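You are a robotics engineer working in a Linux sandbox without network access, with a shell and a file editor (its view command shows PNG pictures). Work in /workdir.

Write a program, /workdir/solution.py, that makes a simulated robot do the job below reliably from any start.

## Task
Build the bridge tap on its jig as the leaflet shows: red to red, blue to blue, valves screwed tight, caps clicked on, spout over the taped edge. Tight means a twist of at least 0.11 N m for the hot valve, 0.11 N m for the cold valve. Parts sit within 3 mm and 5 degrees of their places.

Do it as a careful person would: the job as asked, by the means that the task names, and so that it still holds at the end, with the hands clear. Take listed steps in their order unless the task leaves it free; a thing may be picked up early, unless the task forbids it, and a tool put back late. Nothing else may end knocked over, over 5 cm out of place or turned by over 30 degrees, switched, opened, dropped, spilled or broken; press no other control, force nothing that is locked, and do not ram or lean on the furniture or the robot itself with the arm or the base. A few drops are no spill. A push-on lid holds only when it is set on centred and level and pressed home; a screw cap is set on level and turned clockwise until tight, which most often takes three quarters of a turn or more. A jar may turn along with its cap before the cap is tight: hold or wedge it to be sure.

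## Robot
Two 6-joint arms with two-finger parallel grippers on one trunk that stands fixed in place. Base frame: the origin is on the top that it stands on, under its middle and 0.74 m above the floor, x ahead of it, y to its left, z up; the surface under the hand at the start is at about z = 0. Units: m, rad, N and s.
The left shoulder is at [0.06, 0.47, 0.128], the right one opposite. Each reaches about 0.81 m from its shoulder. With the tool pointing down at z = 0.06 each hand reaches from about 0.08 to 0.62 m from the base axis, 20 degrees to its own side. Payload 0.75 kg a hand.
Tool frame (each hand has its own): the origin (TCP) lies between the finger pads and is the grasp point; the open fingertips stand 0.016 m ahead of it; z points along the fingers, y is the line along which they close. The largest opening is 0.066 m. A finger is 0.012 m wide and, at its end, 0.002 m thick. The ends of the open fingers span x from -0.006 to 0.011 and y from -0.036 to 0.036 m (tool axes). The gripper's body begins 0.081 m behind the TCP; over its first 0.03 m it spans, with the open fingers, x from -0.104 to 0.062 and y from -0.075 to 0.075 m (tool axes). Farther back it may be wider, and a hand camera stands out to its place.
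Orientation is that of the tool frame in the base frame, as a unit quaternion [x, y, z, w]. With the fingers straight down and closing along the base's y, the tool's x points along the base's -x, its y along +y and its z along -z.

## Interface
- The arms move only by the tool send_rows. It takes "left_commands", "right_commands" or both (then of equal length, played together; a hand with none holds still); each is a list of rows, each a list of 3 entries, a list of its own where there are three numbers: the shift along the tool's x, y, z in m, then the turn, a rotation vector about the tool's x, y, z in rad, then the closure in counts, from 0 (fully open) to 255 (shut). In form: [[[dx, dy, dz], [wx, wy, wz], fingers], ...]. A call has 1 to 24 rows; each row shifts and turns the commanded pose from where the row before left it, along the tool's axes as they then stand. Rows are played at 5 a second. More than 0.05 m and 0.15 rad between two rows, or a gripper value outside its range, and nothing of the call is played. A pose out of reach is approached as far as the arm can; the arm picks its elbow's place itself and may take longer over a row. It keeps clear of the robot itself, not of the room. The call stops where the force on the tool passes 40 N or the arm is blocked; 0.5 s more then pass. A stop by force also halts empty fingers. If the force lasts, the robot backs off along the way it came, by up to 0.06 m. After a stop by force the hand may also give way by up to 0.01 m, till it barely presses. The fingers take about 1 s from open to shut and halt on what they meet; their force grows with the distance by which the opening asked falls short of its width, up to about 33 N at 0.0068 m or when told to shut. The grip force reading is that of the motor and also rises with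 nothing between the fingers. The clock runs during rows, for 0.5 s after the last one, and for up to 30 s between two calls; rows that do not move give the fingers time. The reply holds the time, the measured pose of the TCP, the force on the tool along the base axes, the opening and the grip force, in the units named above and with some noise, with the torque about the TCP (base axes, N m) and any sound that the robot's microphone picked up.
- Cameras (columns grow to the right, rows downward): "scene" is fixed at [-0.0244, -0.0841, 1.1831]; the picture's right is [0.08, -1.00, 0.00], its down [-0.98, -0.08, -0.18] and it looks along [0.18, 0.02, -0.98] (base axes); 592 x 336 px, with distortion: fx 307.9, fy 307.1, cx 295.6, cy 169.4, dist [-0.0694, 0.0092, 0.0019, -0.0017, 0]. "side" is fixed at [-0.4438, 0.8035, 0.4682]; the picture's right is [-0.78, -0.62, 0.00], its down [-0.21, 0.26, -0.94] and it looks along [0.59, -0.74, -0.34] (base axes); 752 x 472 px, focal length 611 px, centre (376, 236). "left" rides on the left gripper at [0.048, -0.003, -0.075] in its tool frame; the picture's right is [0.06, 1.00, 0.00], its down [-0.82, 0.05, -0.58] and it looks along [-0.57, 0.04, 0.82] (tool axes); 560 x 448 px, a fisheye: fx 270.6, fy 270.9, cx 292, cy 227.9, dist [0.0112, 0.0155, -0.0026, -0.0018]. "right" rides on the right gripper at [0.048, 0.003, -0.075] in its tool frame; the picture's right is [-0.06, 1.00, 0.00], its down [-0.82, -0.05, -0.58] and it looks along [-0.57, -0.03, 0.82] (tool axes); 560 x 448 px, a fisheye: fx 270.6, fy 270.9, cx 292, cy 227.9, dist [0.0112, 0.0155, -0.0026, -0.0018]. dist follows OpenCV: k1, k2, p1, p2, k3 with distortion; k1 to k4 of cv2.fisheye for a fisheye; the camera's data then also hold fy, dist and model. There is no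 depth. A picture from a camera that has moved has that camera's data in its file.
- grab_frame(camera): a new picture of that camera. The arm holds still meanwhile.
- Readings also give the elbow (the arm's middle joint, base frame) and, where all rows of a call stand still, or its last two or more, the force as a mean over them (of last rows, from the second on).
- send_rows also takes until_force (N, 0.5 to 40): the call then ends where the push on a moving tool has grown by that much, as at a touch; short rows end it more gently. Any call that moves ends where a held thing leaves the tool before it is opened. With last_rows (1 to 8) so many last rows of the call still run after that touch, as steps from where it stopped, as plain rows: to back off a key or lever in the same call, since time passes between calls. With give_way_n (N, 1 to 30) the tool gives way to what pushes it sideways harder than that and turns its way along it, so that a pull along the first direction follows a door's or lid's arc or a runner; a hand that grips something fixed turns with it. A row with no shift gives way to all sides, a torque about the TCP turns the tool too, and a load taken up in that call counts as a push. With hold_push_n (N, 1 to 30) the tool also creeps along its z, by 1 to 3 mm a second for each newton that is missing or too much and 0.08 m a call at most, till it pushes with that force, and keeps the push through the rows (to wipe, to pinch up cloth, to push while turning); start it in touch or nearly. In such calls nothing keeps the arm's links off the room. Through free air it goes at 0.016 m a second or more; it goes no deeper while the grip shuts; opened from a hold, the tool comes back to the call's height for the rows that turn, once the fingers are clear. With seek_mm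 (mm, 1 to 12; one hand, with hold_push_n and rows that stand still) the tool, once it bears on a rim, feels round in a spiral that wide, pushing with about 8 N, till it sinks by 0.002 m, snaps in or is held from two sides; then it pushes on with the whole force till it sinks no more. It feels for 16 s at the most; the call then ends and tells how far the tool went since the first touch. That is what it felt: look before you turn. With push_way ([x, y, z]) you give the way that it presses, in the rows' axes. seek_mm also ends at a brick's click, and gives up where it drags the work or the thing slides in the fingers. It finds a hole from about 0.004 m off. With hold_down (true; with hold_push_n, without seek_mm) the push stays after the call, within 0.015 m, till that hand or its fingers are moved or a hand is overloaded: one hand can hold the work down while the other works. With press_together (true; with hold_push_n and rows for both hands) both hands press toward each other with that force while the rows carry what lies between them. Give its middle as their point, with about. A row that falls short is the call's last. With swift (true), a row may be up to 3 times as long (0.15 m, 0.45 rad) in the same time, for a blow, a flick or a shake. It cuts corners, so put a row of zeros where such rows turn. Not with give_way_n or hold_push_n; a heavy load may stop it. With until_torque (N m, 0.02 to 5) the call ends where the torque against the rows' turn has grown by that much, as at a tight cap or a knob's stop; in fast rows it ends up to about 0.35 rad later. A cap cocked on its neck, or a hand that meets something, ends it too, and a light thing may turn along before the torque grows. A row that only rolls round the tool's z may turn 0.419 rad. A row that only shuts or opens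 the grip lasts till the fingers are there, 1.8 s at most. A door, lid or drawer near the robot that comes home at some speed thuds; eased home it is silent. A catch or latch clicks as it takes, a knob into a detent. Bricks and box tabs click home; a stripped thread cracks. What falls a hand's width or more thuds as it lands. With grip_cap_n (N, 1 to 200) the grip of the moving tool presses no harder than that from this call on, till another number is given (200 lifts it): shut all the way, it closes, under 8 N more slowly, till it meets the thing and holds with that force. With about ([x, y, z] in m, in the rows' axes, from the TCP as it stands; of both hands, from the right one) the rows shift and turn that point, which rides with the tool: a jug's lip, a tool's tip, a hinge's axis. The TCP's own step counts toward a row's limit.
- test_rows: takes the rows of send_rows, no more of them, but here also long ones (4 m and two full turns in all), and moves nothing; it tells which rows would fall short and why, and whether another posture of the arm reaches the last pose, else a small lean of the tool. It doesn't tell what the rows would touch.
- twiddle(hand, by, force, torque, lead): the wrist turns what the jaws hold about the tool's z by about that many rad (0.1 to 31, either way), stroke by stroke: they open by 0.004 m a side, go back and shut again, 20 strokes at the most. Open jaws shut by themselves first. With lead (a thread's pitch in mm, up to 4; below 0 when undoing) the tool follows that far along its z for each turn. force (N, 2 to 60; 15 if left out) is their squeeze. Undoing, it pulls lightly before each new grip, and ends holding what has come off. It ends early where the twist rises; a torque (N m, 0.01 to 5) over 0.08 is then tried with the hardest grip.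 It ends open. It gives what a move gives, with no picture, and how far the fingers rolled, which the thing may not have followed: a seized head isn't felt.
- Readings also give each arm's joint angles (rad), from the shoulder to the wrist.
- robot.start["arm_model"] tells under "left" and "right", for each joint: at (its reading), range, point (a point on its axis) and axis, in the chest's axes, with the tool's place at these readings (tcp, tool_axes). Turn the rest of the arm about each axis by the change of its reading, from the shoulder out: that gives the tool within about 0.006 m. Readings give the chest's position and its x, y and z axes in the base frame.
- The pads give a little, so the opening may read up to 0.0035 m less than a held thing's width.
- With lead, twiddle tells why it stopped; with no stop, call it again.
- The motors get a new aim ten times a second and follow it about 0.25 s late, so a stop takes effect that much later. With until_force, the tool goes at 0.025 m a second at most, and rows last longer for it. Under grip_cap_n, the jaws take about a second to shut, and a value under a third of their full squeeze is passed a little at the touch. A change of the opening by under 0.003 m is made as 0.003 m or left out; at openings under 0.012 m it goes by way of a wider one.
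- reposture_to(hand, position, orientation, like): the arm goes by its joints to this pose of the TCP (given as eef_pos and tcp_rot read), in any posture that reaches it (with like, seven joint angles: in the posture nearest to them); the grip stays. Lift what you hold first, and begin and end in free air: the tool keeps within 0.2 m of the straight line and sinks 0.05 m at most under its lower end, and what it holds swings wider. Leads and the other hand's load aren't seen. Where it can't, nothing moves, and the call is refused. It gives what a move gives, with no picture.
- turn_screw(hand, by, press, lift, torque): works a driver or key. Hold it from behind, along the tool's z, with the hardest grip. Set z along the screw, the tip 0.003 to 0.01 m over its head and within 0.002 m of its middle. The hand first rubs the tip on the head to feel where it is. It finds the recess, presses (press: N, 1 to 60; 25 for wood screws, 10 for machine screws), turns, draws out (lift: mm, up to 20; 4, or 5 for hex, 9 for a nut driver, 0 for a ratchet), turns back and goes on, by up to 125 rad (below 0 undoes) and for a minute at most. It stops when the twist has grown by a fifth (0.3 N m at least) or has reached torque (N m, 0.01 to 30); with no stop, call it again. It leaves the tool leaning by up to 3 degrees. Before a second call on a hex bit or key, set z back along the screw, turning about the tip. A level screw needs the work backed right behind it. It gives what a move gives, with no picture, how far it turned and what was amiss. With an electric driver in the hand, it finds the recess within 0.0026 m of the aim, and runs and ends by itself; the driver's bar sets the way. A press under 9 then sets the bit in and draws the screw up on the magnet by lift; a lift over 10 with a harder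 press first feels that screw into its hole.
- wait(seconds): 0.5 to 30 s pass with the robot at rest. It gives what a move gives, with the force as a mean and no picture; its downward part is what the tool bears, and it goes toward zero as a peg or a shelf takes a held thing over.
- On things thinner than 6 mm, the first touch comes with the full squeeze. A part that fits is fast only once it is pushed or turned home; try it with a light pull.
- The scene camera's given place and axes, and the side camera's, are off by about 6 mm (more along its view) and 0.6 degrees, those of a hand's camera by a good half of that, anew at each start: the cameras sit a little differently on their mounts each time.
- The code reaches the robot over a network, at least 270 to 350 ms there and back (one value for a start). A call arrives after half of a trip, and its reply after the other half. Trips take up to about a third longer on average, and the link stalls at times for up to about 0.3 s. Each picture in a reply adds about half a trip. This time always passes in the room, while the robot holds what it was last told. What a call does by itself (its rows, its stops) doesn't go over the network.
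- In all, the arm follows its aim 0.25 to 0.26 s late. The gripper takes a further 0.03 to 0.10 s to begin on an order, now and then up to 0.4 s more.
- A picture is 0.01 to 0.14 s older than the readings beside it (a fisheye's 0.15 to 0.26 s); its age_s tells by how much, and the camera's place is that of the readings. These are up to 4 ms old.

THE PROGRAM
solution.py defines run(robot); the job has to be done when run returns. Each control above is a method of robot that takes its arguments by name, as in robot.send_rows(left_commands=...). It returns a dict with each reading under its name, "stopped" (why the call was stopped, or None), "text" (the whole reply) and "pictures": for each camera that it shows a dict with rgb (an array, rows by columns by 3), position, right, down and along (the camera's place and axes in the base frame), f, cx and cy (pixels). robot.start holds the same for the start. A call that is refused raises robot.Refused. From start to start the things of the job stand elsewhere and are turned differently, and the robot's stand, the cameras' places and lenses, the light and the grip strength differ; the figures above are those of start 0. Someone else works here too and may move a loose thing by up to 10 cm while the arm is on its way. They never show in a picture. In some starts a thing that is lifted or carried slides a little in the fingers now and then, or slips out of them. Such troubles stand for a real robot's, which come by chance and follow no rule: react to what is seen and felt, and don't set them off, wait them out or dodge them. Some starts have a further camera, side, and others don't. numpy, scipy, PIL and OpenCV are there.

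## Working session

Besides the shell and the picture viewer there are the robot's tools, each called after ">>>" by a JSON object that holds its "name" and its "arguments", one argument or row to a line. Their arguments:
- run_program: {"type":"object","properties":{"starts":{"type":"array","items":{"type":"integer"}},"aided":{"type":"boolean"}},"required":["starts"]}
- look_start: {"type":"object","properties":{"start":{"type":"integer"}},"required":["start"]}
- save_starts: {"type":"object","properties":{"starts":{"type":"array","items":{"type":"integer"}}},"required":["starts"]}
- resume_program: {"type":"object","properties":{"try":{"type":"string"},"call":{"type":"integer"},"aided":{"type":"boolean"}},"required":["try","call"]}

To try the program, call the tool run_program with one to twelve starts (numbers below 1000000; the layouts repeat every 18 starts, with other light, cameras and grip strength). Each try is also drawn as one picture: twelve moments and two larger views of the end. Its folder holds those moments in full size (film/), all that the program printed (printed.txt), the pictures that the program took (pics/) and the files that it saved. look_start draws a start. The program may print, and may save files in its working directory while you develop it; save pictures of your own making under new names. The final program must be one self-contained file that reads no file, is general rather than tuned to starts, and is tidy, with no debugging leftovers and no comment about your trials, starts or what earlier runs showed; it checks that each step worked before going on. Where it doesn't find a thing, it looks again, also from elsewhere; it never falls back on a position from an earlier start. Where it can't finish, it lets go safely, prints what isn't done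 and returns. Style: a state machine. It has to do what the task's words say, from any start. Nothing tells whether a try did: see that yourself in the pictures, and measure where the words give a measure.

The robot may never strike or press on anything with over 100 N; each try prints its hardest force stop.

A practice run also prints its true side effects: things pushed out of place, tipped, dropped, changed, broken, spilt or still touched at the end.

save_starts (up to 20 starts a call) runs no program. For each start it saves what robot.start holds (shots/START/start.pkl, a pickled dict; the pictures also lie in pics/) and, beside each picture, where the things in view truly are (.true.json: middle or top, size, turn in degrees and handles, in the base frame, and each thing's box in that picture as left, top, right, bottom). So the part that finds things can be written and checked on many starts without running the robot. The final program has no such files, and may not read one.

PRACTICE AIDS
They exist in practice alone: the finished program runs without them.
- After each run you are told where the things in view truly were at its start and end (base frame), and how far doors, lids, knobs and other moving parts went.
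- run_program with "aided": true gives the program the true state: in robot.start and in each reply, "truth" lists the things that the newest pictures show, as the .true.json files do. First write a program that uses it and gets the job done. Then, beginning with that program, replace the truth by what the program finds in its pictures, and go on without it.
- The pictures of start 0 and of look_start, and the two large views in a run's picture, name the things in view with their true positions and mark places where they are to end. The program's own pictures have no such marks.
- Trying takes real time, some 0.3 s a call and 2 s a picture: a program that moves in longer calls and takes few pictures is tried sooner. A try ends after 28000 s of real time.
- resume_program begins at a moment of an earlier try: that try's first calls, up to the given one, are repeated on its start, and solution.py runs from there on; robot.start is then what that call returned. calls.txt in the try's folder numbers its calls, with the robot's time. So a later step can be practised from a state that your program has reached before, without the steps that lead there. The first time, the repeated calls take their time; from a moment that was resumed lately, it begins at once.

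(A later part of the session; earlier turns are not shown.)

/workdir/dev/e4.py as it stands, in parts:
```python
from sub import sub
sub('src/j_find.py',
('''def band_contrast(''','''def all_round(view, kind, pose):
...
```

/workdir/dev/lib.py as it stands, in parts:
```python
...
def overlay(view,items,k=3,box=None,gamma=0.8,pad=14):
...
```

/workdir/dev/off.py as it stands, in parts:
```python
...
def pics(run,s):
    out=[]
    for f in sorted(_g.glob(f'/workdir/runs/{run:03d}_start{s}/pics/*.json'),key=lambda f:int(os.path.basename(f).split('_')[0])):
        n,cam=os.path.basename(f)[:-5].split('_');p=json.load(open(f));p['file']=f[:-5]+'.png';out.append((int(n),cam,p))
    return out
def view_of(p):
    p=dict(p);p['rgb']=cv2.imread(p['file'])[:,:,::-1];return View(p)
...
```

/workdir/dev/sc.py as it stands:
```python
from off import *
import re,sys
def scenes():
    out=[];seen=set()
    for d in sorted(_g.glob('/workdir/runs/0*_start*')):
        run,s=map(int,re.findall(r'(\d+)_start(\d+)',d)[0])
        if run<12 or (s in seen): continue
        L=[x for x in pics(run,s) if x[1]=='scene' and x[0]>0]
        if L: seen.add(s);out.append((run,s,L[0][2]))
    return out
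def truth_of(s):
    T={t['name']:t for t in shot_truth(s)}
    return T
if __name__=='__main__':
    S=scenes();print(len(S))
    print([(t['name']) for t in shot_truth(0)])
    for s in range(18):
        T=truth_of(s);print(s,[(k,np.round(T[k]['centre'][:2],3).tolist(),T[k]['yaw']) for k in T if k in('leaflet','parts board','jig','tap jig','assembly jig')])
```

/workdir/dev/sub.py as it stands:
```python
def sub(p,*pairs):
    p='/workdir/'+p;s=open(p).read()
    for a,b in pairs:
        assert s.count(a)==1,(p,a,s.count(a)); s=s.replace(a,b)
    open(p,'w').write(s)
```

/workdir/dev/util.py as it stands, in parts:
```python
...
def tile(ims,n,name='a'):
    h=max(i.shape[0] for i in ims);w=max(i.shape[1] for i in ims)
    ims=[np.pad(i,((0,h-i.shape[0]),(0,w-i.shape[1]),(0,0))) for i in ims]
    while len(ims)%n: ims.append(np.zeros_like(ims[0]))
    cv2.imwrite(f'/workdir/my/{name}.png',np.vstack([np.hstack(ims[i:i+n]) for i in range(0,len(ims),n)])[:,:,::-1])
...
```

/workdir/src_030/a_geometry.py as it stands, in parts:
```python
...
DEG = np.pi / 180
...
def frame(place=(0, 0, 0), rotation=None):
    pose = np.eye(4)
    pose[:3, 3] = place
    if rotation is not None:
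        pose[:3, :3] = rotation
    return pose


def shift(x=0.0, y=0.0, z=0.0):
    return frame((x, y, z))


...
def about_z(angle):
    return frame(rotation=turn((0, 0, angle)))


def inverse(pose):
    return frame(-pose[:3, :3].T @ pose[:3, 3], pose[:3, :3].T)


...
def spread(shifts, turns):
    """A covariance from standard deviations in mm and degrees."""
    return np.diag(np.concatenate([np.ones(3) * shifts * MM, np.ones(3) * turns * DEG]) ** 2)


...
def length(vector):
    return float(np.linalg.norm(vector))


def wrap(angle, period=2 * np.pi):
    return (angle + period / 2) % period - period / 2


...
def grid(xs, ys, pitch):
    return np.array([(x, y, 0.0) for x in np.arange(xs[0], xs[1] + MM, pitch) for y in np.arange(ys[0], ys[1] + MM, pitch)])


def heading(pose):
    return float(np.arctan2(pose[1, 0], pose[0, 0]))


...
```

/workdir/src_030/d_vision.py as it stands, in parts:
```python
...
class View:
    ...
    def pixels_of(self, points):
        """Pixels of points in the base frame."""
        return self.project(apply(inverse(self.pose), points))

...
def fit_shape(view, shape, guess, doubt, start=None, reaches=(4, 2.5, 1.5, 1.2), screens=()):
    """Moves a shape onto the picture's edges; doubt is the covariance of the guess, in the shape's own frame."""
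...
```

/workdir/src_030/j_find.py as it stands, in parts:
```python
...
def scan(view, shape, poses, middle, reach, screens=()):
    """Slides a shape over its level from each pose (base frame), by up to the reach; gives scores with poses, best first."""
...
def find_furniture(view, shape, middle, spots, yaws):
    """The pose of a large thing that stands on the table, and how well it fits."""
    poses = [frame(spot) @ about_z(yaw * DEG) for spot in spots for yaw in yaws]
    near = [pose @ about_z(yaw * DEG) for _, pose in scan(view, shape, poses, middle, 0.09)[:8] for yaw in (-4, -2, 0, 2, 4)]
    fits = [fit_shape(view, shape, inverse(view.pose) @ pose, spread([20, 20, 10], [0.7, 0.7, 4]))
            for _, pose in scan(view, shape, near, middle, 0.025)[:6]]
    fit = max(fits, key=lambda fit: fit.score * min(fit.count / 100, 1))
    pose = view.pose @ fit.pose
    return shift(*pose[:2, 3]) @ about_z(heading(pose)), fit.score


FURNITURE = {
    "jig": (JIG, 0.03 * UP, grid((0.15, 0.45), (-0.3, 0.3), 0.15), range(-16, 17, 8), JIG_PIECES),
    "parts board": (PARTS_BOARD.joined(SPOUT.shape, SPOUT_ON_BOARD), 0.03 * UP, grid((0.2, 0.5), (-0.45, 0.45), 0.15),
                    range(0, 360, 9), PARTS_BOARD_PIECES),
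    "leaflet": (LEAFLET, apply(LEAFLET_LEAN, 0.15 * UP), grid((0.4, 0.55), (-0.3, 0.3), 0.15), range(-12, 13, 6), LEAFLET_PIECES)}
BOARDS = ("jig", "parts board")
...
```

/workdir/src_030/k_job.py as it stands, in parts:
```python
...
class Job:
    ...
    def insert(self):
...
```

```bash
cd /workdir/dev && sed -i 's/^import re,sys/import re,sys,glob as _g/' sc.py && OMP_NUM_THREADS=1 python3 sc.py; du -sh ../runs; for d in ../runs/0[12]*; do echo -n "$(basename $d):$(ls $d/pics 2>/dev/null| grep -c scene.png) "; done
```

```text
81
['tap body', 'base flange', 'valve shroud', 'cross handle', 'base flange', 'valve shroud', 'cross handle', 'bearing ring', 'swan-neck spout', 'hot valve', 'red index cap', 'cold valve', 'blue index cap', 'parts board', 'leaflet']
0 [('parts board', [0.255, -0.259], -97.0), ('leaflet', [0.601, 0.118], -88.0)]
1 [('parts board', [0.33, -0.34], -90.0)]
2 [('parts board', [0.51, -0.291], -100.0), ('leaflet', [0.637, 0.172], -98.0)]
3 [('parts board', [0.376, -0.183], -87.0), ('leaflet', [0.599, 0.083], -88.0)]
4 [('parts board', [0.404, -0.236], -94.0), ('leaflet', [0.583, 0.193], -90.0)]
5 [('parts board', [0.416, -0.282], -93.0), ('leaflet', [0.654, 0.035], -92.0)]
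6 [('parts board', [0.402, -0.244], -92.0), ('leaflet', [0.604, -0.015], -91.0)]
7 [('parts board', [0.42, -0.36], -99.0), ('leaflet', [0.591, 0.051], -91.0)]
8 [('parts board', [0.395, -0.337], -89.0)]
9 [('parts board', [0.405, -0.268], -86.0), ('leaflet', [0.653, -0.043], -91.0)]
10 [('parts board', [0.353, -0.235], -92.0), ('leaflet', [0.611, 0.085], -91.0)]
11 [('parts board', [0.437, -0.304], -85.0)]
12 [('parts board', [0.465, -0.317], -61.0)]
13 [('parts board', [0.491, -0.297], -75.0), ('leaflet', [0.635, 0.172], -94.0)]
14 [('parts board', [0.44, -0.2], -103.0), ('leaflet', [0.644, 0.221], -87.0)]
15 [('parts board', [0.502, -0.287], -86.0), ('leaflet', [0.625, 0.052], -80.0)]
16 [('parts board', [0.43, -0.29], -90.0), ('leaflet', [0.65, 0.172], -93.0)]
17 [('parts board', [0.503, -0.315], -124.0), ('leaflet', [0.638, 0.054], -92.0)]
7.0G	../runs
010_start0:0 011_start0:1 011_start1:1 011_start2:1 012_start21:2 012_start23:6 012_start25:2 012_start26:7 012_start27:2 012_start28:7 012_start32:8 012_start34:6 013_start36:2 013_start37:2 013_start38:2 013_start39:2 013_start40:2 013_start41:2 013_start42:2 013_start44:2 013_start47:2 013_start48:2 013_start51:2 013_start52:2 014_start37:0 015_start54:2 015_start55:2 015_start56:2 015_start57:2 015_start59:2 015_start61:2 015_start63:2 015_start64:2 015_start66:2 015_start67:2 015_start68:2 015_start71:2 016_start63:0 017_start63:0 018_start63:0 019_start63:0 020_start63:0 021_start63:0 022_start73:2 022_start74:2 022_start76:2 022_start77:2 022_start78:2 022_start80:2 022_start81:2 022_start82:2 022_start83:2 022_start86:2 022_start87:2 022_start88:2 023_start101:2 023_start102:2 023_start103:2 023_start104:2 023_start106:2 023_start107:2 023_start90:2 023_start91:2 023_start93:2 023_start95:2 023_start97:2 023_start98:2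 024_start108:2 024_start110:2 024_start111:2 024_start112:2 024_start114:2 024_start116:2 024_start117:2 024_start118:2 024_start121:2 024_start122:2 024_start123:2 024_start125:2 026_start111:0 027_start114:0 028_start54:4 028_start57:8 028_start62:2 029_start62:2 
```

```bash
cd /workdir/dev && cat > sc2.py <<'EOF'
from sc import *
S=scenes();res=[]
for run,s,p in S:
    v=view_of(p);T=truth_of(s);row=[run,s]
    for k in FURNITURE:
        shape,middle,spots,yaws,_=FURNITURE[k]
        t0=time.time()
        pose,score=find_furniture(v,shape,middle,spots,yaws)
        poses = [frame(spot) @ about_z(yaw * DEG) for spot in spots for yaw in yaws]
        hits=scan(v,shape,poses,middle,0.09)
        good=[i for i,(sc,q) in enumerate(hits) if length((q-pose)[:2,3])<0.03 and abs(wrap(heading(q)-heading(pose),2*np.pi))<10*DEG]
        bad=[i for i,(sc,q) in enumerate(hits) if length((q-pose)[:2,3])>0.05]
        row.append((k[:5],round(score,2),good[0] if good else None,round(hits[good[0]][0],2) if good else None,round(hits[bad[0]][0],2)))
        if k=='parts board': row.append(np.round(pose[:2,3]-T[k]['centre'][:2],3).tolist())
    print(*row,flush=True)
EOF
time OMP_NUM_THREADS=1 python3 sc2.py
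```

```text
< truncated: earlier output is in /tmp/bash_jobs.1000/7385fae00865/stdout >
arts', 0.73, 0, 0.67, 0.47) [0.003, -0.006] ('leafl', 0.98, 0, 0.73, 0.47)
13 48 ('jig', 0.87, 0, 0.81, 0.47) ('parts', 0.83, 0, 0.78, 0.48) [0.017, 0.002] ('leafl', 0.99, 0, 0.8, 0.56)
13 51 ('jig', 0.81, 0, 0.76, 0.45) ('parts', 0.78, 0, 0.66, 0.47) [0.004, -0.001] ('leafl', 0.97, 0, 0.78, 0.57)
13 52 ('jig', 0.88, 0, 0.85, 0.46) ('parts', 0.85, 0, 0.76, 0.49) [0.0, 0.004] ('leafl', 0.98, 0, 0.84, 0.56)
15 54 ('jig', 0.88, 0, 0.83, 0.5) ('parts', 0.79, 0, 0.66, 0.49) [0.013, -0.011] ('leafl', 0.99, 0, 0.82, 0.54)
15 55 ('jig', 0.85, 0, 0.78, 0.48) ('parts', 0.79, 0, 0.79, 0.53) [0.006, 0.002] ('leafl', 0.99, 0, 0.92, 0.67)
15 56 ('jig', 0.83, 0, 0.78, 0.47) ('parts', 0.79, 0, 0.8, 0.49) [-0.007, -0.006] ('leafl', 0.99, 0, 0.84, 0.53)
15 57 ('jig', 0.83, 0, 0.76, 0.5) ('parts', 0.74, 0, 0.68, 0.45) [0.005, -0.006] ('leafl', 0.99, 0, 0.88, 0.53)
15 59 ('jig', 0.84, 0, 0.78, 0.49) ('parts', 0.77, 0, 0.67, 0.49) [0.021, -0.0] ('leafl', 0.98, 0, 0.81, 0.53)
15 61 ('jig', 0.89, 0, 0.82, 0.52) ('parts', 0.8, 0, 0.76, 0.52) [-0.004, -0.002] ('leafl', 0.99, 0, 0.9, 0.51)
15 63 ('jig', 0.86, 0, 0.83, 0.47) ('parts', 0.78, 0, 0.6, 0.5) [-0.007, -0.012] ('leafl', 0.98, 0, 0.87, 0.5)
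15 64 ('jig', 0.85, 0, 0.82, 0.52) ('parts', 0.79, 0, 0.72, 0.51) [0.009, 0.008] ('leafl', 0.99, 0, 0.91, 0.53)
15 66 ('jig', 0.85, 0, 0.81, 0.5) ('parts', 0.87, 0, 0.8, 0.49) [0.02, -0.001] ('leafl', 0.99, 0, 0.65, 0.5)
15 67 ('jig', 0.81, 0, 0.73, 0.41) ('parts', 0.64, 0, 0.63, 0.5) [0.01, 0.015] ('leafl', 0.98, 0, 0.8, 0.6)
15 68 ('jig', 0.88, 0, 0.81, 0.51) ('parts', 0.79, 0, 0.52, 0.51) [-0.014, -0.021] ('leafl', 0.98, 0, 0.82, 0.53)
15 71 ('jig', 0.8, 0, 0.78, 0.41) ('parts', 0.77, 0, 0.76, 0.45) [0.005, -0.015] ('leafl', 0.98, 0, 0.93, 0.5)
22 73 ('jig', 0.85, 0, 0.81, 0.52) ('parts', 0.79, 0, 0.75, 0.54) [0.002, 0.001] ('leafl', 0.99, 0, 0.9, 0.64)
22 74 ('jig', 0.83, 0, 0.77, 0.44) ('parts', 0.79, 0, 0.78, 0.52) [0.006, -0.003] ('leafl', 0.98, 0, 0.87, 0.61)
22 76 ('jig', 0.82, 0, 0.79, 0.51) ('parts', 0.71, 0, 0.6, 0.5) [0.011, -0.016] ('leafl', 0.98, 0, 0.88, 0.61)
22 77 ('jig', 0.86, 0, 0.84, 0.5) ('parts', 0.8, 0, 0.7, 0.48) [0.006, 0.002] ('leafl', 0.96, 0, 0.88, 0.55)
22 78 ('jig', 0.87, 0, 0.85, 0.45) ('parts', 0.75, 0, 0.63, 0.53) [0.006, -0.004] ('leafl', 0.99, 0, 0.88, 0.58)
22 80 ('jig', 0.79, 0, 0.75, 0.49) ('parts', 0.75, 0, 0.69, 0.54) [0.013, -0.007] ('leafl', 0.99, 0, 0.97, 0.53)
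22 81 ('jig', 0.88, 0, 0.87, 0.46) ('parts', 0.76, 0, 0.7, 0.49) [-0.006, 0.021] ('leafl', 0.99, 0, 0.94, 0.53)
22 82 ('jig', 0.88, 0, 0.82, 0.53) ('parts', 0.78, 0, 0.68, 0.52) [-0.006, -0.006] ('leafl', 0.99, 0, 0.87, 0.53)
22 83 ('jig', 0.88, 0, 0.77, 0.51) ('parts', 0.85, 0, 0.7, 0.47) [-0.008, -0.01] ('leafl', 0.99, 0, 0.96, 0.62)
22 86 ('jig', 0.87, 0, 0.84, 0.47) ('parts', 0.74, 0, 0.71, 0.45) [0.004, -0.006] ('leafl', 0.98, 0, 0.85, 0.65)
22 87 ('jig', 0.85, 0, 0.81, 0.45) ('parts', 0.82, 0, 0.65, 0.43) [-0.005, -0.005] ('leafl', 0.99, 0, 0.81, 0.58)
22 88 ('jig', 0.87, 0, 0.84, 0.44) ('parts', 0.76, 0, 0.67, 0.53) [-0.004, -0.001] ('leafl', 0.98, 0, 0.85, 0.55)
23 101 ('jig', 0.84, 0, 0.75, 0.45) ('parts', 0.73, 0, 0.69, 0.44) [-0.009, 0.006] ('leafl', 0.99, 0, 0.85, 0.58)
23 102 ('jig', 0.83, 0, 0.81, 0.47) ('parts', 0.85, 0, 0.78, 0.49) [-0.012, -0.017] ('leafl', 0.99, 0, 0.72, 0.5)
23 103 ('jig', 0.81, 0, 0.72, 0.39) ('parts', 0.76, 0, 0.65, 0.5) [0.001, -0.023] ('leafl', 0.99, 0, 0.92, 0.56)
23 104 ('jig', 0.85, 0, 0.79, 0.49) ('parts', 0.8, 0, 0.71, 0.45) [0.006, 0.003] ('leafl', 0.97, 0, 0.87, 0.54)
23 106 ('jig', 0.86, 0, 0.83, 0.45) ('parts', 0.82, 0, 0.79, 0.5) [-0.005, -0.007] ('leafl', 0.99, 0, 0.79, 0.57)
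23 107 ('jig', 0.86, 0, 0.84, 0.42) ('parts', 0.72, 0, 0.68, 0.54) [0.002, 0.005] ('leafl', 0.99, 0, 0.84, 0.52)
23 90 ('jig', 0.88, 0, 0.84, 0.51) ('parts', 0.79, 0, 0.71, 0.47) [0.005, -0.013] ('leafl', 0.99, 0, 0.8, 0.58)
23 91 ('jig', 0.88, 0, 0.79, 0.53) ('parts', 0.8, 0, 0.78, 0.54) [-0.003, -0.002] ('leafl', 0.99, 0, 0.87, 0.62)
Still running in the background as job /tmp/bash_jobs.1000/7385fae00865 (pid 15050).
```

```bash
cd /workdir/dev && cut -d')' -f2,3 /tmp/bash_jobs.1000/7385fae00865/stdout | paste <(cut -d' ' -f1,2 /tmp/bash_jobs.1000/7385fae00865/stdout) - | sed "s/('leafl.*//" | awk '{print}' | sort -t, -k4 -n | head -24; grep -c . /tmp/bash_jobs.1000/7385fae00865/stdout;  grep "^30 " /tmp/bash_jobs.1000/7385fae00865/stdout
```

```text
30 133	 ('parts', 0.47, 3, 0.48, 0.56) [0.167, 0.353] 
15 68	 ('parts', 0.79, 0, 0.52, 0.51) [-0.014, -0.021] 
24 112	 ('parts', 0.68, 0, 0.59, 0.51) [0.001, 0.002] 
15 63	 ('parts', 0.78, 0, 0.6, 0.5) [-0.007, -0.012] 
22 76	 ('parts', 0.71, 0, 0.6, 0.5) [0.011, -0.016] 
30 132	 ('parts', 0.78, 0, 0.6, 0.52) [0.004, 0.012] 
13 40	 ('parts', 0.78, 0, 0.61, 0.57) [-0.011, 0.01] 
13 42	 ('parts', 0.7, 0, 0.61, 0.51) [-0.005, -0.005] 
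12 27	 ('parts', 0.76, 0, 0.62, 0.49) [0.002, -0.002] 
12 28	 ('parts', 0.77, 0, 0.62, 0.48) [0.015, 0.005] 
12 32	 ('parts', 0.84, 0, 0.62, 0.47) [0.019, 0.005] 
15 67	 ('parts', 0.64, 0, 0.63, 0.5) [0.01, 0.015] 
22 78	 ('parts', 0.75, 0, 0.63, 0.53) [0.006, -0.004] 
12 34	 ('parts', 0.8, 0, 0.64, 0.54) [-0.006, -0.004] 
24 114	 ('parts', 0.79, 0, 0.64, 0.48) [-0.021, -0.003] 
30 129	 ('parts', 0.73, 0, 0.64, 0.47) [-0.006, 0.007] 
22 87	 ('parts', 0.82, 0, 0.65, 0.43) [-0.005, -0.005] 
23 103	 ('parts', 0.76, 0, 0.65, 0.5) [0.001, -0.023] 
23 95	 ('parts', 0.7, 0, 0.65, 0.49) [0.007, 0.016] 
13 51	 ('parts', 0.78, 0, 0.66, 0.47) [0.004, -0.001] 
15 54	 ('parts', 0.79, 0, 0.66, 0.49) [0.013, -0.011] 
24 121	 ('parts', 0.73, 0, 0.66, 0.5) [0.006, -0.007] 
13 47	 ('parts', 0.73, 0, 0.67, 0.47) [0.003, -0.006] 
15 59	 ('parts', 0.77, 0, 0.67, 0.49) [0.021, -0.0] 
81
30 126 ('jig', 0.88, 0, 0.8, 0.53) ('parts', 0.86, 0, 0.72, 0.47) [-0.005, -0.0] ('leafl', 0.99, 0, 0.83, 0.62)
30 127 ('jig', 0.86, 0, 0.79, 0.55) ('parts', 0.74, 0, 0.67, 0.54) [0.001, 0.016] ('leafl', 0.98, 0, 0.9, 0.55)
30 128 ('jig', 0.83, 0, 0.78, 0.45) ('parts', 0.65, 0, 0.69, 0.55) [-0.013, 0.002] ('leafl', 0.98, 0, 0.91, 0.55)
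30 129 ('jig', 0.83, 0, 0.76, 0.51) ('parts', 0.73, 0, 0.64, 0.47) [-0.006, 0.007] ('leafl', 0.99, 0, 0.88, 0.63)
30 130 ('jig', 0.82, 0, 0.8, 0.54) ('parts', 0.83, 0, 0.67, 0.56) [-0.003, 0.005] ('leafl', 0.96, 0, 0.82, 0.55)
30 131 ('jig', 0.81, 0, 0.71, 0.43) ('parts', 0.72, 0, 0.7, 0.51) [-0.013, 0.004] ('leafl', 0.98, 0, 0.85, 0.5)
30 132 ('jig', 0.87, 0, 0.83, 0.46) ('parts', 0.78, 0, 0.6, 0.52) [0.004, 0.012] ('leafl', 0.99, 0, 0.82, 0.51)
30 133 ('jig', 0.83, 0, 0.78, 0.54) ('parts', 0.47, 3, 0.48, 0.56) [0.167, 0.353] ('leafl', 0.99, 0, 0.92, 0.6)
30 134 ('jig', 0.85, 0, 0.83, 0.44) ('parts', 0.85, 0, 0.79, 0.49) [0.001, -0.01] ('leafl', 0.99, 0, 0.95, 0.71)
30 135 ('jig', 0.87, 0, 0.85, 0.46) ('parts', 0.78, 0, 0.67, 0.46) [0.008, 0.0] ('leafl', 0.98, 0, 0.85, 0.49)
30 136 ('jig', 0.86, 0, 0.86, 0.5) ('parts', 0.74, 0, 0.68, 0.55) [-0.001, 0.002] ('leafl', 0.98, 0, 0.95, 0.55)
30 137 ('jig', 0.86, 0, 0.86, 0.45) ('parts', 0.81, 0, 0.69, 0.44) [0.006, -0.01] ('leafl', 0.99, 0, 0.9, 0.54)
```

```bash
cd /workdir && grep -n "PARTS_BOARD\|LEAFLET\|SPOUT_ON_BOARD" src/c_parts.py; sed -n '/^JIG /,$p' src/c_parts.py | head -80
```

```text
7:PARTS_BOARD_TOP = 0.022
36:PARTS_BOARD = Shape([prism(rectangle(0, 0, 190, 140), 1, 22, pitch=6, weights=(0.4, 0.2, 0.6))]
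38:PARTS_BOARD_PIECES = [box((-95, 95), (-70, 70), (0, 22)), post(7, 0, 50, shift(0.055, 0.04))]
39:SPOUT_ON_BOARD = shift(0.055, 0.04, 0.0225) @ about_z(-90 * DEG) @ about_y(3 * DEG)
40:LEAFLET_LEAN = about_y(30 * DEG)
41:LEAFLET = Shape([prism(rectangle(0.2, 0, 0.4, 424), 0, 302.5, LEAFLET_LEAN, pitch=10)])
42:LEAFLET_PIECES = [box((-4, 30), (-216, 216), (0, 308), LEAFLET_LEAN), box((110, 195), (-216, 216), (0, 180))]
JIG = jig_shape()

JIG_PIECES = [box((-60, 60), (-150, 150), (0, 30)), box((-80, -60), (-10, 10), (0, 14)), box((60, 80), (-10, 10), (0, 14)),
              post(7, 30, 80, shift(y=PEG_Y)), post(7, 30, 80, shift(y=-PEG_Y))]
TABLE_PIECES = [box((-1000, 1000), (-1000, 1000), (-500, 0))]
FIXED_PIECES = [box((735, 900), (-1000, 1000), (0, 1000)),
                post(52, 0, 45), post(30, 0, 110), box((-18, 18), (-18, 18), (0, 700), shift(z=0.08) @ about_y(-0.29))]
FOOT_PIECES = [post(102, -130, -50), box((-60, 60), (-60, 60), (-130, 45)), box((-190, 0), (-105, 105), (-130, -50))]

PARTS_BOARD = Shape([prism(rectangle(0, 0, 190, 140), 1, 22, pitch=6, weights=(0.4, 0.2, 0.6))]
                    + [Lathe([(7.71, 22, 0), (7.7, 22.05, 3), (0, 22.05, 0)], shift(x, -0.01)) for x in (-0.01, -0.065)])
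PARTS_BOARD_PIECES = [box((-95, 95), (-70, 70), (0, 22)), post(7, 0, 50, shift(0.055, 0.04))]
SPOUT_ON_BOARD = shift(0.055, 0.04, 0.0225) @ about_z(-90 * DEG) @ about_y(3 * DEG)
LEAFLET_LEAN = about_y(30 * DEG)
LEAFLET = Shape([prism(rectangle(0.2, 0, 0.4, 424), 0, 302.5, LEAFLET_LEAN, pitch=10)])
LEAFLET_PIECES = [box((-4, 30), (-216, 216), (0, 308), LEAFLET_LEAN), box((110, 195), (-216, 216), (0, 180))]


class Kind:
    """A kind of part. Its frame has its origin under the middle of its foot and z along the way that it goes on.

    Its clarity is the share of its edges that a picture shows as a rule; chrome mirrors what is round it.
    Its symmetry is the least turn about z that leaves it the same, in degrees; 0 for a round part.
    Its stances are the ways in which it can rest on the table, the usual one first.
    Its mark is a ring of points on it that are red or blue."""

    def __init__(self, name, clarity, solids, pieces, stances, symmetry=0, mark=None):
        self.name, self.clarity, self.shape, self.pieces, self.symmetry = name, clarity, Shape(solids), pieces, symmetry * DEG
        self.balls = np.vstack([rim_balls(piece) for piece in pieces])
        self.mark = mark
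        self.height = self.balls[:, 2].max()
        self.middle = (self.balls[:, :3].min(0) + self.balls[:, :3].max(0)) / 2
        self.span = np.linalg.norm(self.balls[:, :3] - self.middle, axis=1).max()
        self.stances = [self.resting(stance) for stance in stances]

    def resting(self, attitude):
        """The pose with this attitude that touches the table and has the middle over the origin."""
        return shift(*-apply(attitude, self.middle)[:2], -apply(attitude, self.balls[:, :3])[:, 2].min()) @ attitude

    def headings(self, stance, error):
        """So many turns of a stance about the vertical that one of them is off by no more than the error at the rim."""
        period = min(self.symmetry, np.pi) if abs(stance[2, 2]) > 0.9 else 2 * np.pi
        return np.arange(0, period + 1e-9, 2 * error / self.span)

    def toppled(self, pose):
        return self is not VALVE and lean_of(pose) > 45 * DEG


def rim_balls(piece):
    """Points along the rims of a round obstacle, as balls of no size."""
    pose, (radius, _, half), _ = piece
    angles = np.arange(0, 360, 45 if radius > 0.012 else 90) * DEG
    points = [(radius * np.cos(a), radius * np.sin(a), z) for z in np.linspace(-half, half, 2 + int(half / 0.02)) for a in angles]
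    return np.column_stack([apply(pose, points), np.zeros(len(points))])


def circle(radius, height, pose=np.eye(4)):
    return apply(pose, [(radius * MM * np.cos(a), radius * MM * np.sin(a), height * MM) for a in np.arange(16) * np.pi / 8])


def tube(radius, low, high, pose, **options):
    return Lathe([(0, low, 0), (radius, low, 0), (radius, high, 0), (0, high, 0)], pose, **options)


UPRIGHT, ON_RIM, LYING, OVERTURNED = (about_y(angle * DEG) for angle in (0, 67, 90, 180))
ARMS = [shift(z=0.008) @ about_z(k * 90 * DEG) @ about_y(90 * DEG) for k in range(4)]
PILLARS = [shift(y=PEG_Y), shift(y=-PEG_Y)]
BRIDGE = [shift(z=0.06) @ about_x(sign * 90 * DEG) for sign in (1, -1)]
BEND = [shift(0.0555, 0, 0.127) @ about_y((k + 0.5) * 18 * DEG) @ shift(-0.0553) for k in range(10)]
OUTLET = shift(0.111, 0, 0.127)
HEXAGON = [(11 * np.cos(a), 11 * np.sin(a)) for a in (np.arange(6) + 0.5) * 60 * DEG]

FLANGE = Kind("base flange", 0.76, [
    Lathe([(8.45, 0, 2), (25, 0, 0.6), (25, 8.7, 0.3), (23.3, 9.8, 0), (19.3, 11.4, 0), (16.45, 11.5, 0.3), (16.45, 16, 1),
           (7.7, 16, 2), (7.7, 1.5, 0), (8.45, 0.01, 0)])],
    [post(25, 0, 10), post(16.5, 10, 16)], [UPRIGHT, OVERTURNED])
BODY = Kind("tap body", 0.7, [
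    *[Lathe([(0, 0, 0), (16, 0, 0.6), (16, 4, 0), (14.45, 12, 0), (14.45, 42, 0), (16, 48, 0), (16, 76, 1.5), (16, 88, 1.5),
             (16, 95, 0.6), (8.65, 95, 1.5), (8.65, 75, 0), (0, 75, 0)], pose, pitch=3, side=0.6) for pose in PILLARS],
    *[tube(9, 12, 76, pose, pitch=4, side=0.6) for pose in BRIDGE],
```

```bash
cd /workdir/dev && cat > sc3.py <<'EOF'
from sc import *
ims=[]
for run,s in ((30,133),(15,68),(30,128),(15,61)):
    p=[x for x in pics(run,s) if x[1]=='scene' and x[0]>0][0][2]
    v=view_of(p);T=truth_of(s)['parts board']
    shape,middle,spots,yaws,_=FURNITURE['parts board']
    q=shift(*T['centre'][:2])@about_z(T['yaw']*DEG)
    best=None
    for y0 in (0,90,180,270):
        near=[q@about_z((y0+y)*DEG) for y in (-4,-2,0,2,4)]
        h=scan(v,shape,near,middle,0.04)[0]
        f=fit_shape(v, shape, inverse(v.pose) @ h[1], spread([20, 20, 10], [0.7, 0.7, 4]))
        print(s,y0,round(h[0],2),round(f.score,2),f.count,(v.pose@f.pose)[:3,3],round(heading(v.pose@f.pose)/DEG,1))
        if best is None or f.score>best.score: best=f
    c=v.pixels_of(q[:3,3]).astype(int);box=[c[0]-50,max(c[1]-50,0),c[0]+50,c[1]+40]
    ims+= [overlay(v,[],4,box),overlay(v,[(shape,best.pose)],4,box)]
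tile(ims,4)
EOF
OMP_NUM_THREADS=1 python3 sc3.py
```

```text
133 0 0.79 0.79 451 [ 0.427 -0.367 -0.004] -100.0
133 90 0.32 0.3 463 [ 0.429 -0.345  0.   ] -5.6
133 180 0.33 0.31 453 [ 0.41  -0.341  0.002] 76.7
133 270 0.34 0.28 433 [ 0.415 -0.31  -0.004] 171.7
68 0 0.76 0.78 389 [ 0.426 -0.221  0.   ] -103.5
68 90 0.33 0.28 456 [ 0.432 -0.201 -0.004] -11.9
68 180 0.43 0.34 438 [ 0.413 -0.197 -0.003] 74.8
68 270 0.39 0.34 432 [ 0.431 -0.243  0.001] 161.9
128 0 0.7 0.65 426 [ 0.497 -0.289  0.002] -100.3
128 90 0.35 0.32 436 [ 0.5   -0.269 -0.006] -3.8
128 180 0.28 0.25 443 [ 0.506 -0.291 -0.002] 77.2
128 270 0.4 0.31 390 [ 0.477 -0.286 -0.   ] 175.3
61 0 0.83 0.8 403 [ 0.417 -0.362  0.   ] -99.6
61 90 0.3 0.3 431 [ 0.421 -0.343  0.001] -14.0
61 180 0.33 0.3 400 [ 0.414 -0.333  0.001] 79.3
61 270 0.35 0.22 433 [ 0.429 -0.39  -0.   ] 174.9
```

View /workdir/my/a.png

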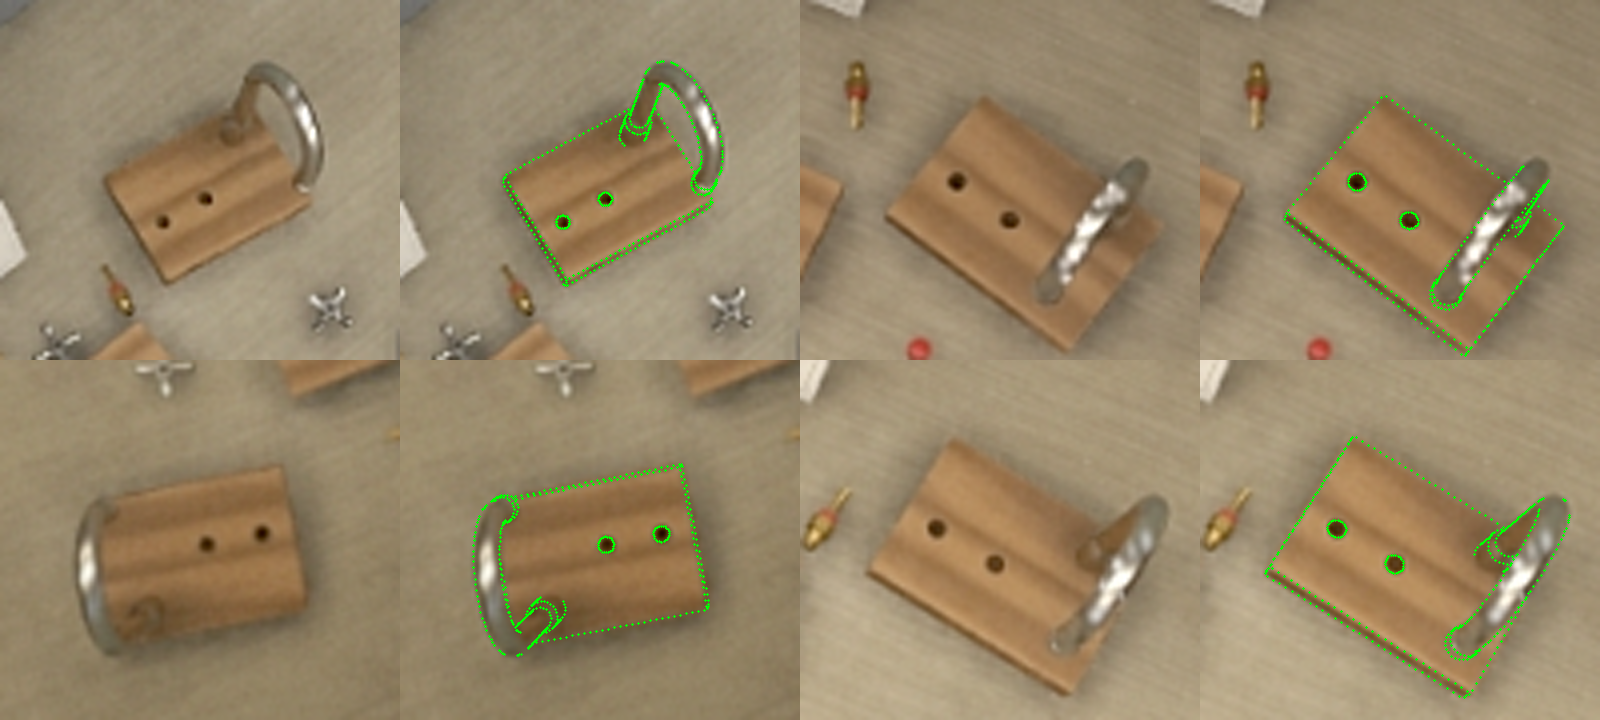

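```bash
cd /workdir && cat > /tmp/e1.py <<'EOF'
import sys;sys.path.insert(0,'/workdir/dev')
from sub import sub
sub('src/j_find.py',
('''    """The pose of a large thing that stands on the table, and how well it fits."""
    poses = [frame(spot) @ about_z(yaw * DEG) for spot in spots for yaw in yaws]
    near = [pose @ about_z(yaw * DEG) for _, pose in scan(view, shape, poses, middle, 0.09)[:8] for yaw in (-4, -2, 0, 2, 4)]
''','''    """The pose of a large thing that stands on the table, and how well it fits. No one place may fill the short list."""
    short = []
    for _, pose in scan(view, shape, [frame(spot) @ about_z(yaw * DEG) for spot in spots for yaw in yaws], middle, 0.075):
        if len(short) < 40 and sum(length((pose - other)[:2, 3]) < 0.1 for other in short) < 4:
            short.append(pose)
    near = [pose @ about_z(yaw * DEG) for pose in short for yaw in (-4, -2, 0, 2, 4)]
'''),
('grid((0.15, 0.45), (-0.3, 0.3), 0.15), range(-16, 17, 8)','grid((0.1, 0.5), (-0.3, 0.3), 0.1), range(-16, 17, 8)'),
('grid((0.2, 0.5), (-0.45, 0.45), 0.15),\n                    range(0, 360, 9)','grid((0.15, 0.55), (-0.5, 0.5), 0.1),\n                    range(0, 360, 9)'),
('grid((0.4, 0.55), (-0.3, 0.3), 0.15), range(-12, 13, 6)','grid((0.4, 0.6), (-0.3, 0.3), 0.1), range(-18, 19, 6)'))
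EOF
python3 /tmp/e1.py; grep -n "def grid" -A5 src/a_geometry.py; cd dev; cat > sc2.py <<'EOF'
from sc import *
S=scenes()[int(sys.argv[1])::2][::-1];res=[]
for run,s,p in S:
    v=view_of(p);T=truth_of(s);row=[run,s];t0=time.time()
    for k in FURNITURE:
        shape,middle,spots,yaws,_=FURNITURE[k]
        pose,score=find_furniture(v,shape,middle,spots,yaws)
        row.append((k[:5],round(score,2),np.round(pose[:2,3],2).tolist(),round(heading(pose)/DEG)))
        if k=='parts board': row.append('BAD' if length(pose[:2,3]-T[k]['centre'][:2])>0.04 or score<0.6 else 'ok')
    print(*row,round(time.time()-t0,1),flush=True)
EOF
(OMP_NUM_THREADS=1 python3 sc2.py 0 > /tmp/sc0.txt &  OMP_NUM_THREADS=1 python3 sc2.py 1 > /tmp/sc1.txt; wait) & sleep 100; cat /tmp/sc0.txt /tmp/sc1.txt
```

```text
101:def grid(xs, ys, pitch):
102-    return np.array([(x, y, 0.0) for x in np.arange(xs[0], xs[1] + MM, pitch) for y in np.arange(ys[0], ys[1] + MM, pitch)])
103-
104-
105-def heading(pose):
106-    return float(np.arctan2(pose[1, 0], pose[0, 0]))
30 137 ('jig', 0.86, [0.34, -0.01], 0) ('parts', 0.81, [0.44, -0.31], -85) ok ('leafl', 0.99, [0.57, 0.06], 0) 13.5
30 135 ('jig', 0.87, [0.35, 0.0], 0) ('parts', 0.78, [0.41, -0.27], -87) ok ('leafl', 0.98, [0.57, -0.04], -1) 13.6
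30 133 ('jig', 0.83, [0.3, -0.05], 0) ('parts', 0.79, [0.43, -0.37], -100) ok ('leafl', 0.99, [0.5, 0.05], -1) 13.4
30 131 ('jig', 0.81, [0.33, 0.0], 0) ('parts', 0.72, [0.4, -0.28], -94) ok ('leafl', 0.98, [0.55, 0.04], -3) 14.1
30 129 ('jig', 0.83, [0.29, 0.11], 0) ('parts', 0.73, [0.37, -0.18], -88) ok ('leafl', 0.99, [0.5, 0.09], 2) 14.3
30 127 ('jig', 0.86, [0.24, -0.03], 0) ('parts', 0.74, [0.33, -0.32], -90) ok ('leafl', 0.98, [0.46, -0.0], -1) 14.5
28 62 ('jig', 0.82, [0.29, 0.0], 0) ('parts', 0.8, [0.4, -0.34], -89) ok ('leafl', 0.99, [0.5, -0.01], 0) 14.8
30 136 ('jig', 0.86, [0.29, 0.05], 0) ('parts', 0.74, [0.35, -0.23], -92) ok ('leafl', 0.98, [0.51, 0.09], 0) 13.4
30 134 ('jig', 0.85, [0.29, -0.01], 0) ('parts', 0.85, [0.4, -0.35], -89) ok ('leafl', 0.99, [0.5, -0.01], 0) 13.6
30 132 ('jig', 0.87, [0.29, 0.06], -1) ('parts', 0.78, [0.41, -0.23], -92) ok ('leafl', 0.99, [0.52, 0.0], -2) 13.4
30 130 ('jig', 0.82, [0.29, 0.05], 1) ('parts', 0.83, [0.4, -0.23], -93) ok ('leafl', 0.96, [0.48, 0.2], 1) 14.1
30 128 ('jig', 0.82, [0.33, 0.0], 0) ('parts', 0.65, [0.5, -0.29], -100) ok ('leafl', 0.98, [0.53, 0.19], -8) 13.6
30 126 ('jig', 0.88, [0.28, 0.05], 0) ('parts', 0.86, [0.25, -0.26], -97) ok ('leafl', 0.99, [0.5, 0.12], 2) 15.2
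```

```bash
cd /workdir && cat runs/030_start127/printed.txt; cat dev/v3.py; wc -l runs/030_start127/calls.txt; head -30 runs/030_start127/calls.txt; ls runs/030_start127/pics | grep png | tr '\n' ' '
```

```text
base flange (blue): the part is not where it was
from off import *
import sys
s=int(sys.argv[1]);P=[x for x in pics(24,s) if x[0]>0]
C=[l.split() for l in open(f'/workdir/runs/024_start{s}/calls.txt')]
G=[c for c in C if c[3]=='grab_frame'];print(len(P),len(G))
for (n,cam,p),c in zip(P,G):
    if int(sys.argv[2])<=int(c[0])<=int(sys.argv[3]): print('pic',n,'call',c[0],c[1],cam,np.round(np.array(p['position'])*1e3),np.round(p['along'],2))
638 runs/030_start127/calls.txt
1 2.6 s send_rows
2 5.5 s send_rows
3 5.9 s grab_frame
4 18.9 s send_rows
5 22.1 s send_rows
6 22.5 s grab_frame
7 26.3 s send_rows
8 26.6 s grab_frame
9 30.2 s send_rows
10 30.6 s grab_frame
11 34.5 s send_rows
12 34.9 s grab_frame
13 39.1 s send_rows
14 39.4 s grab_frame
15 43.0 s send_rows
16 43.3 s grab_frame
17 46.8 s send_rows
18 47.1 s grab_frame
19 51.6 s send_rows
20 52.0 s grab_frame
21 55.9 s send_rows
22 59.1 s send_rows
23 64.6 s send_rows
24 65.0 s grab_frame
25 69.2 s send_rows
26 69.6 s grab_frame
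27 73.5 s send_rows
28 73.8 s grab_frame
29 77.9 s send_rows
30 78.3 s grab_frame
000_left.png 000_right.png 000_scene.png 000_side.png 004_scene.png 008_left.png 011_left.png 013_left.png 016_left.png 018_left.png 021_left.png 023_left.png 026_left.png 032_right.png 034_right.png 037_right.png 039_right.png 042_right.png 044_right.png 047_right.png 049_right.png 054_left.png 057_left.png 063_right.png 067_right.png 073_left.png 077_left.png 081_left.png 086_right.png 089_right.png 093_left.png 098_right.png 102_right.png 105_right.png 111_left.png 114_left.png 118_right.png 123_left.png 128_right.png 132_right.png 139_left.png 142_left.png 147_right.png 150_right.png 155_left.png 157_left.png 159_left.png 162_left.png 164_left.png 168_right.png 172_left.png 175_left.png 177_left.png 181_left.png 185_left.png 195_left.png 199_left.png 204_left.png 210_left.png 213_left.png 217_left.png 220_left.png 226_right.png 241_right.png 246_right.png 252_right.png 257_right.png 263_left.png 273_left.png 282_left.png 284_left.png 289_left.png 295_right.png 306_right.png 311_right.png 313_right.png 318_right.png 324_left.png 370_left.png 375_right.png 388_right.png 399_right.png 408_right.png 412_right.png 414_right.png 419_right.png 423_right.png 464_right.png 468_left.png 476_left.png 482_left.png 484_left.png 487_left.png 493_left.png 498_left.png 504_right.png 513_right.png 517_right.png 523_right.png 528_right.png 531_right.png 542_right.png 549_right.png 552_right.png 557_right.png 561_right.png 571_right.png 575_right.png 579_right.png 585_right.png 590_left.png 598_left.png 605_left.png 618_right.png 627_right.png 630_right.png 640_right.png 652_right.png 657_right.png 661_right.png 666_right.png 670_right.png 678_right.png 683_right.png 688_right.png 695_right.png 
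```

```bash
cd /workdir/dev && sed -n '/^def leaflet_steps/,/^$/p' ../src/c_parts.py; sed -i 's/pics(24,s)/pics(RUN,s)/; s/runs\/024_start{s}/runs\/{RUN:03d}_start{s}/; s/^s=int(sys.argv\[1\])/RUN=int(os.environ.get("RUN",30));s=int(sys.argv[1])/' v3.py; OMP_NUM_THREADS=1 python3 v3.py 127 400 700; cat > v8.py <<'EOF'
from off import *
import sys
run,s=int(sys.argv[1]),int(sys.argv[2]);P={n:(c,p) for n,c,p in pics(run,s)}
ims=[]
for n in map(int,sys.argv[3:]):
    im=cv2.imread(P[n][1]['file'])[:,:,::-1].copy();im=(255*(im/255.)**0.8).astype(np.uint8)[40:400,80:480].copy()
    cv2.putText(im,f'{n} {P[n][0]}',(5,20),0,0.7,(255,255,0),2);ims.append(im)
tile(ims,4)
EOF
OMP_NUM_THREADS=1 python3 v8.py 30 127 468 476 482 484 487 493 498 504 513 517 523 528 531 542 549 552
```

```text
def leaflet_steps():
    ends = ("red", "blue")
    return [*[Step(FLANGE, end, 30, 50) for end in ends], Step(BODY, None, 46, 34),
            *[Step(VALVE, end, 125, 16, 6, marked=True) for end in ends], *[Step(SHROUD, end, 141, 46) for end in ends],
            *[Step(HANDLE, end, 164, 23) for end in ends], *[Step(CAP, end, 180, 7, 2, marked=True) for end in ends],
            Step(RING, None, 131, 37), Step(SPOUT, None, 140, 28, yaw=180)]

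122 122
pic 464 call 413 980.7 right [ 212. -183.  293.] [ 0.29  0.51 -0.81]
pic 468 call 417 994.0 left [368. 299. 136.] [ 0.5  -0.25 -0.83]
pic 476 call 425 1010.2 left [215.  74. 303.] [ 0.34 -0.47 -0.82]
pic 482 call 431 1019.3 left [220.  76. 276.] [ 0.32 -0.48 -0.82]
pic 484 call 433 1022.0 left [221.  76. 305.] [ 0.32 -0.48 -0.82]
pic 487 call 436 1027.1 left [220.  74. 271.] [ 0.31 -0.45 -0.84]
pic 493 call 441 1035.8 left [219.  75. 235.] [ 0.31 -0.47 -0.82]
pic 498 call 446 1042.3 left [219.  75. 284.] [ 0.32 -0.47 -0.82]
pic 504 call 452 1059.7 right [ 344. -119.  136.] [ 0.42  0.39 -0.82]
pic 513 call 461 1076.0 right [ 212. -179.  310.] [ 0.31  0.51 -0.8 ]
pic 517 call 465 1082.7 right [ 212. -176.  277.] [ 0.3   0.48 -0.83]
pic 523 call 470 1091.3 right [ 213. -176.  237.] [ 0.3   0.49 -0.81]
pic 528 call 475 1097.9 right [ 212. -180.  291.] [ 0.31  0.51 -0.8 ]
pic 531 call 478 1105.9 right [  21. -306.  146.] [-0.13  0.43 -0.89]
pic 542 call 489 1128.2 right [262.  58. 309.] [-0.37 -0.26 -0.89]
pic 549 call 496 1141.8 right [265.  59. 267.] [-0.38 -0.27 -0.89]
pic 552 call 498 1144.8 right [265.  59. 267.] [-0.38 -0.27 -0.89]
pic 557 call 503 1151.5 right [260.  48. 332.] [-0.37 -0.24 -0.9 ]
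pic 561 call 507 1164.4 right [ 163. -346.  147.] [ 0.14  0.26 -0.96]
pic 571 call 517 1184.2 right [ 234. -132.  321.] [ 0.13 -0.18 -0.97]
pic 575 call 521 1191.4 right [ 220. -117.  286.] [ 0.25 -0.3  -0.92]
pic 579 call 525 1198.4 right [ 219. -117.  270.] [ 0.25 -0.3  -0.92]
pic 585 call 530 1205.2 right [ 222. -125.  320.] [ 0.26 -0.3  -0.92]
pic 590 call 535 1222.6 left [ 90.  81. 122.] [ 0.52 -0.48 -0.7 ]
pic 598 call 543 1237.6 left [224.  94. 296.] [ 0.21 -0.66 -0.72]
pic 605 call 550 1248.5 left [227.  94. 268.] [ 0.2  -0.67 -0.72]
pic 618 call 562 1279.3 right [ 120. -219.  129.] [ 0.11 -0.69 -0.72]
pic 627 call 571 1298.7 right [ 205. -190.  300.] [ 0.37  0.61 -0.7 ]
pic 630 call 574 1303.9 right [ 206. -187.  271.] [ 0.37  0.6  -0.71]
pic 640 call 584 1324.8 right [ 29.  63. 128.] [-0.16  0.7  -0.7 ]
pic 652 call 595 1345.4 right [ 207. -104.  280.] [ 0.36  0.62 -0.69]
pic 657 call 600 1353.8 right [206. -98. 247.] [ 0.38  0.6  -0.7 ]
pic 661 call 604 1361.0 right [ 204. -100.  218.] [ 0.39  0.62 -0.68]
pic 666 call 609 1367.4 right [ 198. -110.  265.] [ 0.39  0.62 -0.68]
pic 670 call 613 1380.2 right [ 447. -501.  109.] [-0.59  0.81  0.01]
pic 678 call 621 1396.4 right [ 303. -124.  255.] [-0.6   0.8   0.01]
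pic 683 call 626 1404.8 right [ 302. -125.  228.] [-0.61  0.79  0.05]
pic 688 call 630 1411.8 right [ 301. -126.  206.] [-0.6   0.8   0.06]
pic 695 call 637 1424.5 right [ 214. -241.  486.] [-0.14  0.91 -0.38]
```

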